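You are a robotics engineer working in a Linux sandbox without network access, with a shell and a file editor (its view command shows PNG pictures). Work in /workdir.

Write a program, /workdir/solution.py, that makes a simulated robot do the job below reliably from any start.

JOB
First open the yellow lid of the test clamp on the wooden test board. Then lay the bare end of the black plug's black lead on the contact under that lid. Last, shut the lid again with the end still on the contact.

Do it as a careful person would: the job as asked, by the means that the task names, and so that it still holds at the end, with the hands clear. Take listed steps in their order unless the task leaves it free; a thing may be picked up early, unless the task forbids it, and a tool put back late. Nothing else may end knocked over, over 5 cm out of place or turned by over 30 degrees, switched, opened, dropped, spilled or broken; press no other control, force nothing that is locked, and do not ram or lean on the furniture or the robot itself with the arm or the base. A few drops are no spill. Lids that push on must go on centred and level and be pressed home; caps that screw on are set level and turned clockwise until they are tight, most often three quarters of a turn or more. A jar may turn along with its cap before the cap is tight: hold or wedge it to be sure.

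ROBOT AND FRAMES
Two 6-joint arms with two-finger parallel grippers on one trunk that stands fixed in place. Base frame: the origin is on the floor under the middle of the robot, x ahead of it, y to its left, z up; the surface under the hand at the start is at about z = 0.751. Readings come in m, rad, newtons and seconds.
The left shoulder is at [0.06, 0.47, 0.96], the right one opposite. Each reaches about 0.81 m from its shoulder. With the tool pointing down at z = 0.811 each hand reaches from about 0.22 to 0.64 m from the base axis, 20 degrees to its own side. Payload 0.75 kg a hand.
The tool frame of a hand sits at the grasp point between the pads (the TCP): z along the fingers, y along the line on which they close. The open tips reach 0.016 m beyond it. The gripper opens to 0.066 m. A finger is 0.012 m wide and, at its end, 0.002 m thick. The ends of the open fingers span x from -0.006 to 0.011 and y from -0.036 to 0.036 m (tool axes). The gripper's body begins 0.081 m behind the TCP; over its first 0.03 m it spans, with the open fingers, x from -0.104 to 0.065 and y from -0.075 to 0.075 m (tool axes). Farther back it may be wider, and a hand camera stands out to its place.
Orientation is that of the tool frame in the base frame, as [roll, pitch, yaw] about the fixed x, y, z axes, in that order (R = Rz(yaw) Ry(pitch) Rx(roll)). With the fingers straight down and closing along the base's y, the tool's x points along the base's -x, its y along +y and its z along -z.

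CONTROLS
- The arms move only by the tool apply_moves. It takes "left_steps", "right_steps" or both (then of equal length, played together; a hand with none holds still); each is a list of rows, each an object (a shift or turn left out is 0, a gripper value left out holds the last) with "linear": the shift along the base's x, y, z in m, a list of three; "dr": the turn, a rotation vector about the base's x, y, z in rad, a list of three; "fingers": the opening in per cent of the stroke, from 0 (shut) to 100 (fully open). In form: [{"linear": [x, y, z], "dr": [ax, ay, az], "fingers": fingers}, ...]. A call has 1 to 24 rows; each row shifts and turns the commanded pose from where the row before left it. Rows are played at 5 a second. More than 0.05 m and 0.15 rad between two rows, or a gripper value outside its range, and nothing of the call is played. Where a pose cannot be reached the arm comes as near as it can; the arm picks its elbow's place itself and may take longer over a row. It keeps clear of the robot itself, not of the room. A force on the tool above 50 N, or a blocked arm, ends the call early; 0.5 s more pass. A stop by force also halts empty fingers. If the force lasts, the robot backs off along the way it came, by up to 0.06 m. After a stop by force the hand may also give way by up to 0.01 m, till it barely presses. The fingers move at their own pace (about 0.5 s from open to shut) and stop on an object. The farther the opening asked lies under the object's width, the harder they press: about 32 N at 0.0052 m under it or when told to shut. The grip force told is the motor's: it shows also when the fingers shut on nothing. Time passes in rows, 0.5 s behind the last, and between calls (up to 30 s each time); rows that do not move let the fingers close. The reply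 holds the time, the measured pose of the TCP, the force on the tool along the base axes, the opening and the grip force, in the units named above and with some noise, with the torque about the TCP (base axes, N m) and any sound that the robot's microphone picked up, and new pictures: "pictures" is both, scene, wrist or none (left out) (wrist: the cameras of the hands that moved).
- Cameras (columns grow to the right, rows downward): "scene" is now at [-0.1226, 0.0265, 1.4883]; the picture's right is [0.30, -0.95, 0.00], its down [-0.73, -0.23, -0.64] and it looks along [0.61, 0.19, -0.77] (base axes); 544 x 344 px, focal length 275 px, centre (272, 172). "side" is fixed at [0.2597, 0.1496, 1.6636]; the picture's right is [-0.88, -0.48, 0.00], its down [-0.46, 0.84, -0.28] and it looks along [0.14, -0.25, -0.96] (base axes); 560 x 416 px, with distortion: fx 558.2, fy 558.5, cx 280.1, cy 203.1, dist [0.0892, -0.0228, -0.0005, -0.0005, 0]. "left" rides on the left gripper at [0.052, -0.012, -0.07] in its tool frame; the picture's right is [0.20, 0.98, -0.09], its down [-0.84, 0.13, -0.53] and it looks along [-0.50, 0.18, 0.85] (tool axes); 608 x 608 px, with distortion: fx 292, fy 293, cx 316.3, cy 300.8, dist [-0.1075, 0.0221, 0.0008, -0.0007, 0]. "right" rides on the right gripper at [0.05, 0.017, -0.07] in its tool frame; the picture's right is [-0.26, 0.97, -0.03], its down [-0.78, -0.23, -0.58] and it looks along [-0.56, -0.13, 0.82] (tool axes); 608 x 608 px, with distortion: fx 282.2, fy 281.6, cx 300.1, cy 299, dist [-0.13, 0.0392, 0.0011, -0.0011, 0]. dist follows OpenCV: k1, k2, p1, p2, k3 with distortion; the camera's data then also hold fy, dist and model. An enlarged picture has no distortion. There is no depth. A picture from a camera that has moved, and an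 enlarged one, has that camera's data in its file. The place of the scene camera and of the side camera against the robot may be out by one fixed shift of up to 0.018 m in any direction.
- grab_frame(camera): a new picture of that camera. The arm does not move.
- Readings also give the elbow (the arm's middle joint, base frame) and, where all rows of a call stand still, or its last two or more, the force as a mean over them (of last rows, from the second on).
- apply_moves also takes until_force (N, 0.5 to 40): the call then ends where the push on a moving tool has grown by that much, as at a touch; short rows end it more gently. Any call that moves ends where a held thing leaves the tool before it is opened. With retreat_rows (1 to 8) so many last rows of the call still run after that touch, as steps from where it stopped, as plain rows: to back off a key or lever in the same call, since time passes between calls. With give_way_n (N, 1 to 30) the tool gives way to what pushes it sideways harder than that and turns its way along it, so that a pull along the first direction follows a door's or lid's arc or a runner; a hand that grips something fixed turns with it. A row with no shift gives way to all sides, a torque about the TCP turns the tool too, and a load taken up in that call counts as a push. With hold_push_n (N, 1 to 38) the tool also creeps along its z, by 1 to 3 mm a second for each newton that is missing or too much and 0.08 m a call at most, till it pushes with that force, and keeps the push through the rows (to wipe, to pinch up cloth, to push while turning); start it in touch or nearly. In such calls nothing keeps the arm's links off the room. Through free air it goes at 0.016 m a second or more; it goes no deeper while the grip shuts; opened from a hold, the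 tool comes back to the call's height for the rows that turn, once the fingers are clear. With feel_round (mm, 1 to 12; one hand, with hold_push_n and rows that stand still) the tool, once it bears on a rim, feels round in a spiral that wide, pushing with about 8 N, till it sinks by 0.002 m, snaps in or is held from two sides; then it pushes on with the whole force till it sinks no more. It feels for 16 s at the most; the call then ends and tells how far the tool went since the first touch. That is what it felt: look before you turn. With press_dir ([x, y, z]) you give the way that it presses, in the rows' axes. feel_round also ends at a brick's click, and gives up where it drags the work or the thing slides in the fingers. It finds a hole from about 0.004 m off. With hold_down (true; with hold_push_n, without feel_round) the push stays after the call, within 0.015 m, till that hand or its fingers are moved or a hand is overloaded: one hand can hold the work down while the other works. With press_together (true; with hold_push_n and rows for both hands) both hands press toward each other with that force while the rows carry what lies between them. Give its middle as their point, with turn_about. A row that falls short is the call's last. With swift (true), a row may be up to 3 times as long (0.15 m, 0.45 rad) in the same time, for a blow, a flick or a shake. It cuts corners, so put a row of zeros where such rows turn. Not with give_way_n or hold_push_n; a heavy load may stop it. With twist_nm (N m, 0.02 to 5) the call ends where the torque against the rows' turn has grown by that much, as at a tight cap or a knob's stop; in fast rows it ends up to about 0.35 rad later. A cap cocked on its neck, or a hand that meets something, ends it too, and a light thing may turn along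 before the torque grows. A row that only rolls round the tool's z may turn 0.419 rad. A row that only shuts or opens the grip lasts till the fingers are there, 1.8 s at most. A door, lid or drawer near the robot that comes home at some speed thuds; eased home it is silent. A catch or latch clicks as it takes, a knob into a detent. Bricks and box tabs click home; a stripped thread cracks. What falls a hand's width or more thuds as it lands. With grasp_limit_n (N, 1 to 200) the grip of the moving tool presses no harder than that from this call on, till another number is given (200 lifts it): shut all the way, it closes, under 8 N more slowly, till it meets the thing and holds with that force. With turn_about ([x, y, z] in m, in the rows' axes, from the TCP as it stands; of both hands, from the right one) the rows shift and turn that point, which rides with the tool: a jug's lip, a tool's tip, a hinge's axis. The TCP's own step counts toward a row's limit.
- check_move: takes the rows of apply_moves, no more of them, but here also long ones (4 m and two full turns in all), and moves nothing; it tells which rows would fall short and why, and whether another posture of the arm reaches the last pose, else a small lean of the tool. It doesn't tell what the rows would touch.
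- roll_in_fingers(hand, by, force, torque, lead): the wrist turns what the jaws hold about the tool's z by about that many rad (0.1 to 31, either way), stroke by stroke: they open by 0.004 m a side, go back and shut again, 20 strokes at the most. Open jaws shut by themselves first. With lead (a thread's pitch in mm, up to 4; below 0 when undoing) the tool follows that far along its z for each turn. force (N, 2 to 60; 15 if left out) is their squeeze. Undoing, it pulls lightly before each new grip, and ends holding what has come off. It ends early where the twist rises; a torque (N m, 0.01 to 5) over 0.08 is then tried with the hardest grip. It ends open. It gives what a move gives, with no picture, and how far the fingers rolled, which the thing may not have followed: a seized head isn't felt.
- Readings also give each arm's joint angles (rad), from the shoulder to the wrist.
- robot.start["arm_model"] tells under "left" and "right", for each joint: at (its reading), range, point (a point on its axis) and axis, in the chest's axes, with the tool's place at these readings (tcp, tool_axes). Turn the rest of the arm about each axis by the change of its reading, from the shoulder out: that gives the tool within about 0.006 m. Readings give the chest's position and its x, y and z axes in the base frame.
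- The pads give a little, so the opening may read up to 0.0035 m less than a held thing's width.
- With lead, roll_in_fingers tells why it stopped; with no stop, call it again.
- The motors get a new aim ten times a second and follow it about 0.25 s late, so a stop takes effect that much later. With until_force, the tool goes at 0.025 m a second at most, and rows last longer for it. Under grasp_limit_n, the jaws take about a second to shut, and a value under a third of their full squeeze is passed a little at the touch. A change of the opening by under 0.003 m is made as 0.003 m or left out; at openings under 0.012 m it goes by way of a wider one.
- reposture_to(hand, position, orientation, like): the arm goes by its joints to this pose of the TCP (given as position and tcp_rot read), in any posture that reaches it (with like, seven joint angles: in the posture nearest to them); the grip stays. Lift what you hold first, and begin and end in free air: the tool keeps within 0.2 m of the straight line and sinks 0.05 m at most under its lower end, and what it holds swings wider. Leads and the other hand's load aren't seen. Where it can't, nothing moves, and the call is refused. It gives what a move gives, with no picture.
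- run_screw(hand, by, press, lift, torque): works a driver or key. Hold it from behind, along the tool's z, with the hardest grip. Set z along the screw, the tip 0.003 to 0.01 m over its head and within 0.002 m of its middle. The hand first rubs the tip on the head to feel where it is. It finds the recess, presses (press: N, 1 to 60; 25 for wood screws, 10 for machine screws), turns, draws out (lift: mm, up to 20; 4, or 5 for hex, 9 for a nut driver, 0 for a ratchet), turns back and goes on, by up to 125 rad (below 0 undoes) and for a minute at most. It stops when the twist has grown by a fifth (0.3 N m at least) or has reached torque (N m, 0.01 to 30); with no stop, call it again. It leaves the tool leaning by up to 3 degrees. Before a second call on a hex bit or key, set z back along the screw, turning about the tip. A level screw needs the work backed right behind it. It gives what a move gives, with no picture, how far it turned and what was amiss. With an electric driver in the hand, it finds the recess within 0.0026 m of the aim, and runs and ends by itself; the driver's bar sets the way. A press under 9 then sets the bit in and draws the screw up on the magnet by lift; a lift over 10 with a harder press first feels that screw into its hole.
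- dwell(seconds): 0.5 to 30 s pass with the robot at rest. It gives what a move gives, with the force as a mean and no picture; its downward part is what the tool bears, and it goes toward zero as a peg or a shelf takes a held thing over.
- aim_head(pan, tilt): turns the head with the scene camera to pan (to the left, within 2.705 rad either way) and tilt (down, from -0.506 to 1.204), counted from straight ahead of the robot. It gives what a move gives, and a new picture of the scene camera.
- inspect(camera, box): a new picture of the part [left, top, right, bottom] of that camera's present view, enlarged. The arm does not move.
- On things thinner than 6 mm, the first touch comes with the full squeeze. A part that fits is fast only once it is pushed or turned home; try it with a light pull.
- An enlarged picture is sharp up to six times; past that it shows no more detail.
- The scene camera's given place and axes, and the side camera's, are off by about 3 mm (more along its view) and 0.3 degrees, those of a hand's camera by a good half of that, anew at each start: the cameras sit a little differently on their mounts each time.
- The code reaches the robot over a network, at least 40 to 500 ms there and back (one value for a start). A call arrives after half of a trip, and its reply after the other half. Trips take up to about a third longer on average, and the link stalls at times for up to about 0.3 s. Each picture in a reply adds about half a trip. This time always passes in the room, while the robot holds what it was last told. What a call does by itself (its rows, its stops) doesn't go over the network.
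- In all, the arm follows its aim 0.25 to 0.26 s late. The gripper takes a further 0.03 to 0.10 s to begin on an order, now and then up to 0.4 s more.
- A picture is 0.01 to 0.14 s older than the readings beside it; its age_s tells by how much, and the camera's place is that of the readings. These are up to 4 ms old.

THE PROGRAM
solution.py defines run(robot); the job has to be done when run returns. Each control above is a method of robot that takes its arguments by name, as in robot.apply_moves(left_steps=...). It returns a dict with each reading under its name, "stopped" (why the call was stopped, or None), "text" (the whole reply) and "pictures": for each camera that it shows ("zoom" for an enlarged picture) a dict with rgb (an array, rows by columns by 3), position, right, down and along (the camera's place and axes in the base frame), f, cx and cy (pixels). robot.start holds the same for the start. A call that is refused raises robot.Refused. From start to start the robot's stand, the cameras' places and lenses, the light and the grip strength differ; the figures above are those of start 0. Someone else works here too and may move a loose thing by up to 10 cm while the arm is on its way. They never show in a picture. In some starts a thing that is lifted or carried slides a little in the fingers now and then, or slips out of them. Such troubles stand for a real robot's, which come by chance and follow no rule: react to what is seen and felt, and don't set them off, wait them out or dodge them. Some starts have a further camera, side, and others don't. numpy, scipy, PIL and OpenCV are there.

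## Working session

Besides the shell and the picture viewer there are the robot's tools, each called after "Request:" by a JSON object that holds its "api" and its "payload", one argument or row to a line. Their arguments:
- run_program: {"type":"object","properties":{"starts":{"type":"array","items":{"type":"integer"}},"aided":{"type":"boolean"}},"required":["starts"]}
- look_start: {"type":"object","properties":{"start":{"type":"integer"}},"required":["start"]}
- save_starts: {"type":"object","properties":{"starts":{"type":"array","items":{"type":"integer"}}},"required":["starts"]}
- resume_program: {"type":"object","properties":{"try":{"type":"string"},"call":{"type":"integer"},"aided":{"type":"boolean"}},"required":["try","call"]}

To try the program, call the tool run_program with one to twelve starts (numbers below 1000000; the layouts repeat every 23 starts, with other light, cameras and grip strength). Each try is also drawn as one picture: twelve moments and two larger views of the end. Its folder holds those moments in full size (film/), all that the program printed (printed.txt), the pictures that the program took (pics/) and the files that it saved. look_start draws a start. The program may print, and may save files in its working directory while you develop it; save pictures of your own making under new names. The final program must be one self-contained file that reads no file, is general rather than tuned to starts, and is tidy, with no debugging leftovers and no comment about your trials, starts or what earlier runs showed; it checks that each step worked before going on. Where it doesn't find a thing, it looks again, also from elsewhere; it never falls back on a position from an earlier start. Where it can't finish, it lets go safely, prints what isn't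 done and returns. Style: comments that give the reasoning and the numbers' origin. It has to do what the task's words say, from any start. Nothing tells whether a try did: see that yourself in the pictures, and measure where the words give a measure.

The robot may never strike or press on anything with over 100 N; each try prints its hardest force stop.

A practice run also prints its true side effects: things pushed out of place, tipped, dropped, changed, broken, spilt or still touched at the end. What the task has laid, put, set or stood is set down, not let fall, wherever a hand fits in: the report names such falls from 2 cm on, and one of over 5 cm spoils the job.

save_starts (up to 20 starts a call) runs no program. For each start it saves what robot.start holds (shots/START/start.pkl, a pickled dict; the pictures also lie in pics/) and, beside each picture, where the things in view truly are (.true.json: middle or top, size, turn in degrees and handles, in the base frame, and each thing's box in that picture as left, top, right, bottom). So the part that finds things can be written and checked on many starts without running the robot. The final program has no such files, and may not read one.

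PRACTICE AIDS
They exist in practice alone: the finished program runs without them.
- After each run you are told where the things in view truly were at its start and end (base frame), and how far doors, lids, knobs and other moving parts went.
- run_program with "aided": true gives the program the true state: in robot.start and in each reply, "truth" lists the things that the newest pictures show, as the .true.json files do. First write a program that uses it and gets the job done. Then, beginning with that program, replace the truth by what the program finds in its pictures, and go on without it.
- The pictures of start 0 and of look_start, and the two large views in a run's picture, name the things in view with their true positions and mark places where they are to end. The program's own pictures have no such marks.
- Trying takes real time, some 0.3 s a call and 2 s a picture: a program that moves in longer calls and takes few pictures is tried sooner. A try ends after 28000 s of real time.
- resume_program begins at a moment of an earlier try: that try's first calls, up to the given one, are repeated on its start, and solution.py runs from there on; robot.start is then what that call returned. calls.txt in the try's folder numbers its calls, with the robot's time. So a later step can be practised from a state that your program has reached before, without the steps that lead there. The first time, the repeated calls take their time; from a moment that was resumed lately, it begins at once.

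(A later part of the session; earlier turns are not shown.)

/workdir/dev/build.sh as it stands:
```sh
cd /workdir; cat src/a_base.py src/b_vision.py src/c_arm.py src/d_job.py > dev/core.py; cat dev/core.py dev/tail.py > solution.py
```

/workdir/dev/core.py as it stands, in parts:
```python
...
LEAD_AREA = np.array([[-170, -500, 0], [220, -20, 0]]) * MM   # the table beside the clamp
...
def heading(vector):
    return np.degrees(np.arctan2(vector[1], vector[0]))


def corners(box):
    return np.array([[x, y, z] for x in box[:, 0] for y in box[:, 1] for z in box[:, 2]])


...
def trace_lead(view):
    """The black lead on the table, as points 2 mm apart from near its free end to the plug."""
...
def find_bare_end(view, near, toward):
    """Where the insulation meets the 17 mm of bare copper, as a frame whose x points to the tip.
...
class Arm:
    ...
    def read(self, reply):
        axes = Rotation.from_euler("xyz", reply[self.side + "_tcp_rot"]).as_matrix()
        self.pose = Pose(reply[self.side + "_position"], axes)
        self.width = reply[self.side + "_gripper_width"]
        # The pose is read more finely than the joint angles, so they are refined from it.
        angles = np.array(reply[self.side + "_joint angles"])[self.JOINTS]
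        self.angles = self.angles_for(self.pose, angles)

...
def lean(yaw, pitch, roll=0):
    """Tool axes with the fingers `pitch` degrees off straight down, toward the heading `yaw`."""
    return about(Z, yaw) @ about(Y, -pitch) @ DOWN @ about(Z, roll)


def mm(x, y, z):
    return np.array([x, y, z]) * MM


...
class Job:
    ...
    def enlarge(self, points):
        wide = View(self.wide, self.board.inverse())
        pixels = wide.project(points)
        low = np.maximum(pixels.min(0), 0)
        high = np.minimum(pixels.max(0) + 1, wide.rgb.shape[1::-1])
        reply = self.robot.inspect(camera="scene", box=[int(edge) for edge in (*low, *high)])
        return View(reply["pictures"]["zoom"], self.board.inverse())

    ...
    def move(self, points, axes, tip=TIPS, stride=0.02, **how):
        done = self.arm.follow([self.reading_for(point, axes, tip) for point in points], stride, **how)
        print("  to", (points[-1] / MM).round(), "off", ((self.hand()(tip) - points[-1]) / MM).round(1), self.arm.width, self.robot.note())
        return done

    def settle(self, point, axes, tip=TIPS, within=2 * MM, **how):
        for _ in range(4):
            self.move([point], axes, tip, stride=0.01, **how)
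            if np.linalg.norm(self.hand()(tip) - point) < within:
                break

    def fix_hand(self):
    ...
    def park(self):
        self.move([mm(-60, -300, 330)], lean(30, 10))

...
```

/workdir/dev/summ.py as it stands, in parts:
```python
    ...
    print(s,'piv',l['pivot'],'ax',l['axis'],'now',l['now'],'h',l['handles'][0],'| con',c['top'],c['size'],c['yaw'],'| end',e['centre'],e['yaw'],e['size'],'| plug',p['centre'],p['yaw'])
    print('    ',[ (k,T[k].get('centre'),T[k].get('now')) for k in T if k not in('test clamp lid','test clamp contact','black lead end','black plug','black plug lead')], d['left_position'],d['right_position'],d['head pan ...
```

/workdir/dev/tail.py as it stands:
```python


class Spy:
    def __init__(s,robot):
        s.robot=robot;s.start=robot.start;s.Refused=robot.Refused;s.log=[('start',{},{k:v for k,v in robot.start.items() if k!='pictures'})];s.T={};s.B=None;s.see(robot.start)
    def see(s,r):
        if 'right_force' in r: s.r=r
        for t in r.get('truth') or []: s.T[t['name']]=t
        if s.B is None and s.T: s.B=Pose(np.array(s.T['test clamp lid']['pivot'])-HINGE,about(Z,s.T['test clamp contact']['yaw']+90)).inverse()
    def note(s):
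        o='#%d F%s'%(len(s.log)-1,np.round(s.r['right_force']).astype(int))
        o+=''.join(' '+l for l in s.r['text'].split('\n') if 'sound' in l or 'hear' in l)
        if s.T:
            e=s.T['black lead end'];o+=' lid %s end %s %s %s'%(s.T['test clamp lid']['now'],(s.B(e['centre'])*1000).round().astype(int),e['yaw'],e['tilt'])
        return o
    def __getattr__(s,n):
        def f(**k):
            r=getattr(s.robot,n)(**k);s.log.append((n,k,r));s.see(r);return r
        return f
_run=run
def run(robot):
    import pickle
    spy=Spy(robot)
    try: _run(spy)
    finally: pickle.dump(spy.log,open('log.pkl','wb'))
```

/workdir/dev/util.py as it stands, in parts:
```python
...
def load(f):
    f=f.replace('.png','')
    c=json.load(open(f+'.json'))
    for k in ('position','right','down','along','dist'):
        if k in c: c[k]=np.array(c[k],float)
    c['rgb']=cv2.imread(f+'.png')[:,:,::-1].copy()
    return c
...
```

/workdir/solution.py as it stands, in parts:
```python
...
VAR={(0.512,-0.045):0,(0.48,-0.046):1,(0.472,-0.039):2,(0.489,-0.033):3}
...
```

View /tmp/m.png

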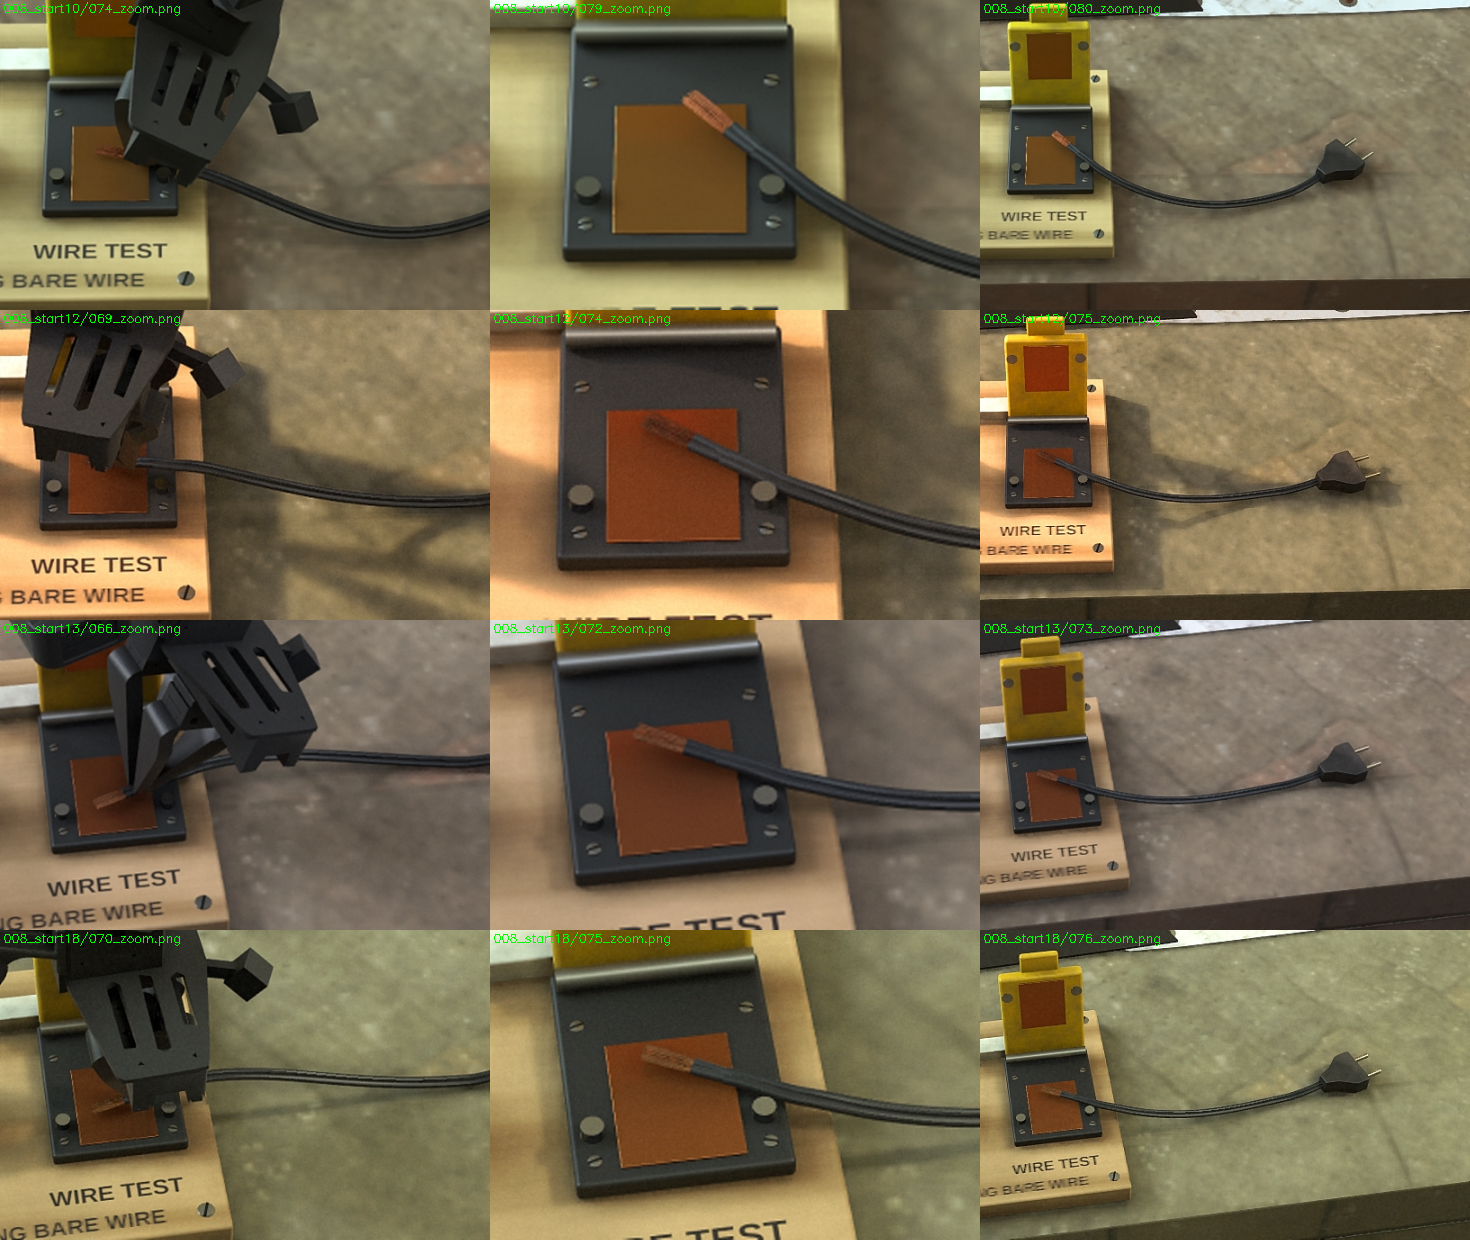

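```bash
cd /workdir && ls runs/008_start12/film && sed -n 44,58p runs/008_start12/calls.txt | tr '\n' ';' && python - <<'E'
import cv2,glob,numpy as np
fs=sorted(glob.glob('runs/008_start12/film/*'))
im=[cv2.imread(f) for f in fs];print(im[0].shape)
h,w=im[0].shape[:2]
def crop(i,a,b,c,d): return cv2.resize(i[int(b*h):int(d*h),int(a*w):int(c*w)],(700,520),interpolation=cv2.INTER_CUBIC)
cv2.imwrite('/tmp/m.png',np.vstack([np.hstack([crop(im[0],.3,0,1,.7),crop(im[7],.3,.1,.8,.7)]),np.hstack([crop(im[6],.3,.1,.8,.7),crop(im[10],.5,0,1,.6)])]))
E
```

```text
00_0s.png
01_7s.png
02_20s.png
03_31s.png
04_45s.png
05_57s.png
06_63s.png
07_77s.png
08_88s.png
09_117s.png
10_132s.png
11_133s.png
44 73.2 s apply_moves;45 73.3 s grab_frame;46 73.4 s inspect;47 77.0 s dwell;48 80.2 s apply_moves;49 82.8 s apply_moves;50 82.8 s grab_frame;51 86.1 s apply_moves;52 87.9 s apply_moves;53 89.1 s apply_moves;54 90.3 s apply_moves;55 90.3 s inspect;56 92.6 s apply_moves;57 96.6 s apply_moves;58 101.0 s apply_moves;(400, 640, 3)
```

View /tmp/m.png

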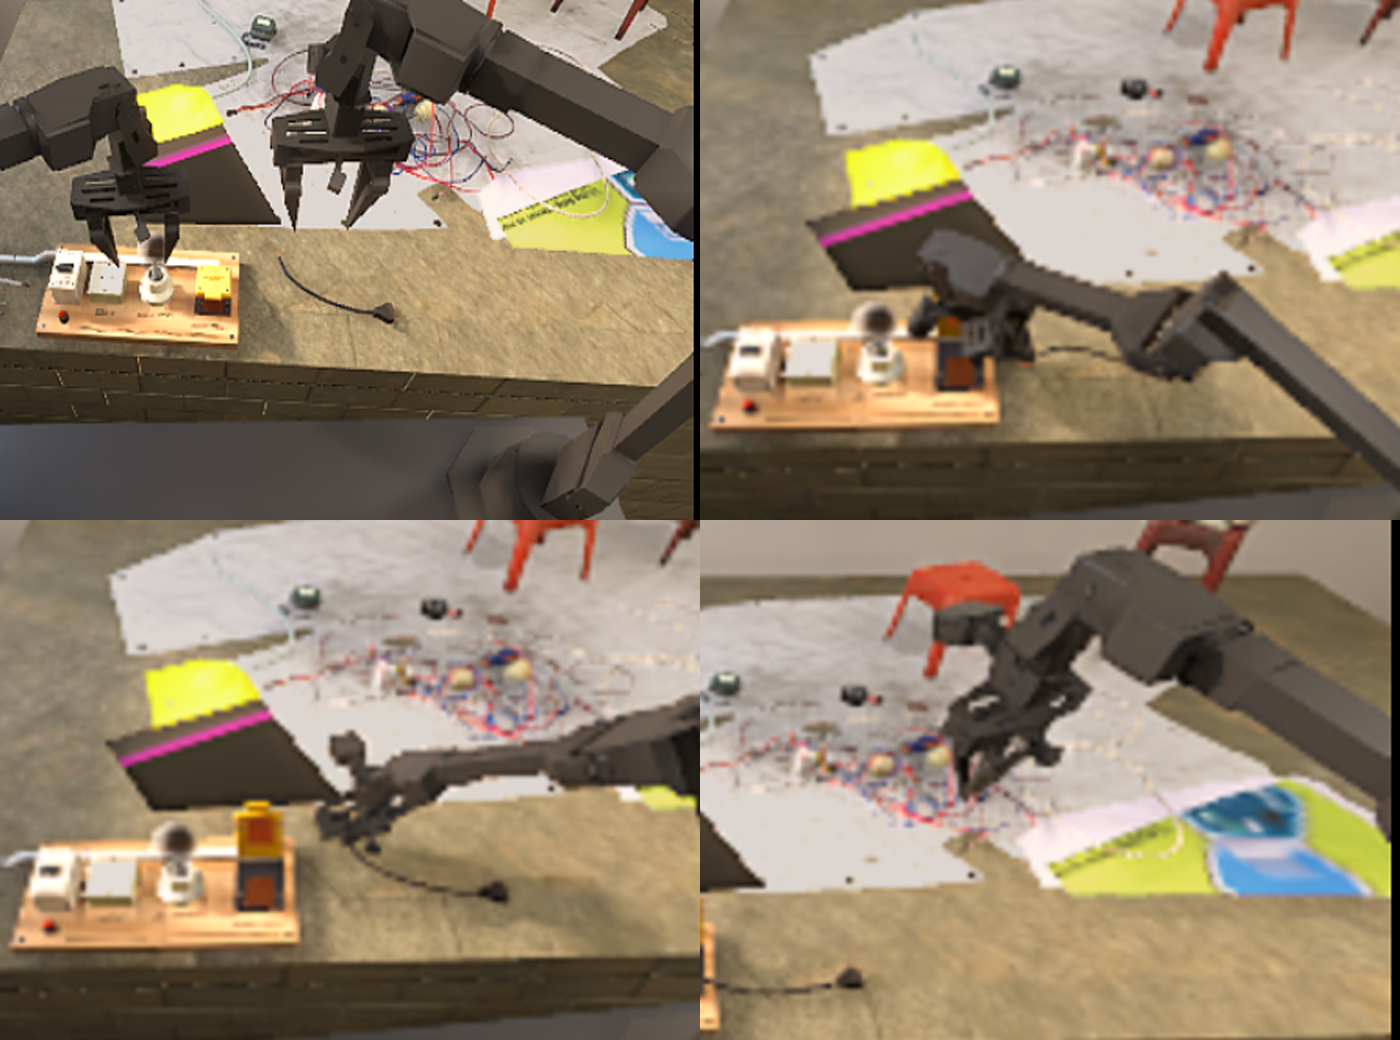

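```bash
cd /workdir && python - <<'E'
import re
s=open('dev/tail.py').read()
s=s.replace("""e=s.T['black lead end'];o+=' lid %s end %s %s %s'%(s.T['test clamp lid']['now'],(s.B(e['centre'])*1000).round().astype(int),e['yaw'],e['tilt'])""",
"""e=s.T['black lead end'];c=np.array(s.T['black plug lead']['corners']);c=c[np.argmin(np.linalg.norm(c-e['centre'],axis=1))]
            o+=' lid %s end %s %d %s rear %d'%(s.T['test clamp lid']['now'],(s.B(e['centre'])*1000).round().astype(int),e['yaw']+heading(s.B.R[:,0]),e['tilt'],round(s.B(c)[2]*1000))""")
open('dev/tail.py','w').write(s)
import pickle
for st in (10,12,13,18):
    L=pickle.load(open(f'runs/008_start{st}/log.pkl','rb'))
    for t in L[-1][2]['truth']:
        if t['name'] in('black lead end','black plug lead','test clamp contact'): print(st,{a:b for a,b in t.items() if a in('centre','top','foot_top_z','corners','top_z','tilt')})
E
cat > dev/exp1.py <<'E'


def lay(self):
    T=self.robot.T
    piv=T['test clamp lid']['pivot']
    P,bend,H,Q,(x,y),opening=VAR.get((round(piv[0],3),round(piv[1],3)),0)
    lead = trace_lead(self.enlarge(corners(LEAD_AREA)))
    close = self.enlarge(lead[0] + corners(np.array([mm(-80, -80, 0), mm(80, 80, 0)])))
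    end = find_bare_end(close, lead[0], heading(lead[0] - lead[12]))
    print("end", end.p, heading(end.R[:, 0]))
    axes, spot = lean(heading(end.R[:, 0]), P), end(mm(-6, 0, 0)) * [1, 1, 0]
    self.move([spot + mm(0, 0, 110)], axes)
    self.fix_hand()
    self.settle(spot + mm(0, 0, 40), axes)
    self.fix_hand()
    self.settle(spot + mm(0, 0, 15), axes, fingers=35)
    for height in (6, 2, -2):
        self.move([spot + mm(0, 0, height)], axes, stride=0.004, touching=True)
    self.move([spot + mm(0, 0, -2)], axes, fingers=0, touching=True)
    self.robot.grab_frame(camera="right")
    self.move([spot + mm(-15, -10, 55)], axes, stride=0.01)
    self.robot.grab_frame(camera="right")
    if bend:
        self.move([mm(-50, -110, 55)], lean(*bend), stride=0.01)
        self.enlarge(corners(LEAD_AREA))
    axes=lean(H,Q)
    self.move([mm(x, -90, 60)], axes, stride=0.01)
    self.move([mm(x, -30, 60)], axes, stride=0.01)
    self.fix_hand()
    self.settle(mm(x, y, 45), axes)
    for height in (35, 31, 28):
        self.move([mm(x, y, height)], axes, stride=0.004, touching=True)
    self.enlarge(corners(np.array([mm(-100, -190, 27), mm(0, 50, 27)])))
    self.move([mm(x, y, 28)], axes, fingers=opening, touching=True)
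    self.move([mm(x, y-4, 50), mm(-70, -60, 150)], axes, stride=0.01)
    self.park()
    self.enlarge(corners(np.array([mm(-100, -90, 27), mm(0, 50, 27)])))
    self.enlarge(corners(np.array([mm(-100, -330, 27), mm(0, 50, 27)])))
    print('variant',P,bend,H,Q,(x,y),opening,self.robot.note())
Job.lay_lead=lay
Job.shut_lid=lambda s:0
E
sh dev/build.sh && (cat dev/core.py; echo "VAR={(0.512,-0.045):(42,None,60,15,(-64,-8),22),(0.48,-0.046):(30,(70,-20),60,15,(-64,-8),22),(0.472,-0.039):(30,(140,-20),85,15,(-58,-8),22),(0.489,-0.033):(42,(130,15),85,15,(-58,-8),22),(0.5,-0.061):(42,None,85,15,(-59,-10),20),(0.479,-0.007):(30,(140,-20),75,15,(-66,-8),22)}"; cat dev/exp1.py dev/tail.py) > solution.py
```

```text
10 {'centre': [0.47, -0.054, 0.78], 'tilt': 11, 'foot_top_z': [0.776, 0.785]}
10 {'top': [0.457, -0.041, 0.774]}
10 {'centre': [0.427, -0.159, 0.759], 'corners': [[0.46, -0.064, 0.778], [0.46, -0.064, 0.778], [0.436, -0.262, 0.754], [0.436, -0.262, 0.754]], 'top_z': 0.778}
12 {'centre': [0.439, -0.047, 0.776], 'tilt': 4, 'foot_top_z': [0.773, 0.778]}
12 {'top': [0.425, -0.042, 0.773]}
12 {'centre': [0.409, -0.159, 0.759], 'corners': [[0.412, -0.264, 0.753], [0.431, -0.058, 0.775], [0.431, -0.058, 0.775], [0.412, -0.264, 0.753]], 'top_z': 0.775}
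13 {'centre': [0.431, -0.042, 0.784], 'tilt': 10, 'foot_top_z': [0.78, 0.788]}
13 {'top': [0.417, -0.041, 0.778]}
13 {'centre': [0.421, -0.159, 0.764], 'corners': [[0.435, -0.265, 0.757], [0.426, -0.055, 0.782], [0.426, -0.055, 0.782], [0.435, -0.265, 0.757]], 'top_z': 0.782}
18 {'centre': [0.447, -0.039, 0.788], 'tilt': 6, 'foot_top_z': [0.785, 0.792]}
18 {'top': [0.434, -0.035, 0.785]}
18 {'centre': [0.436, -0.156, 0.771], 'corners': [[0.453, -0.261, 0.765], [0.441, -0.052, 0.787], [0.441, -0.052, 0.787], [0.453, -0.261, 0.765]], 'top_z': 0.787}
```

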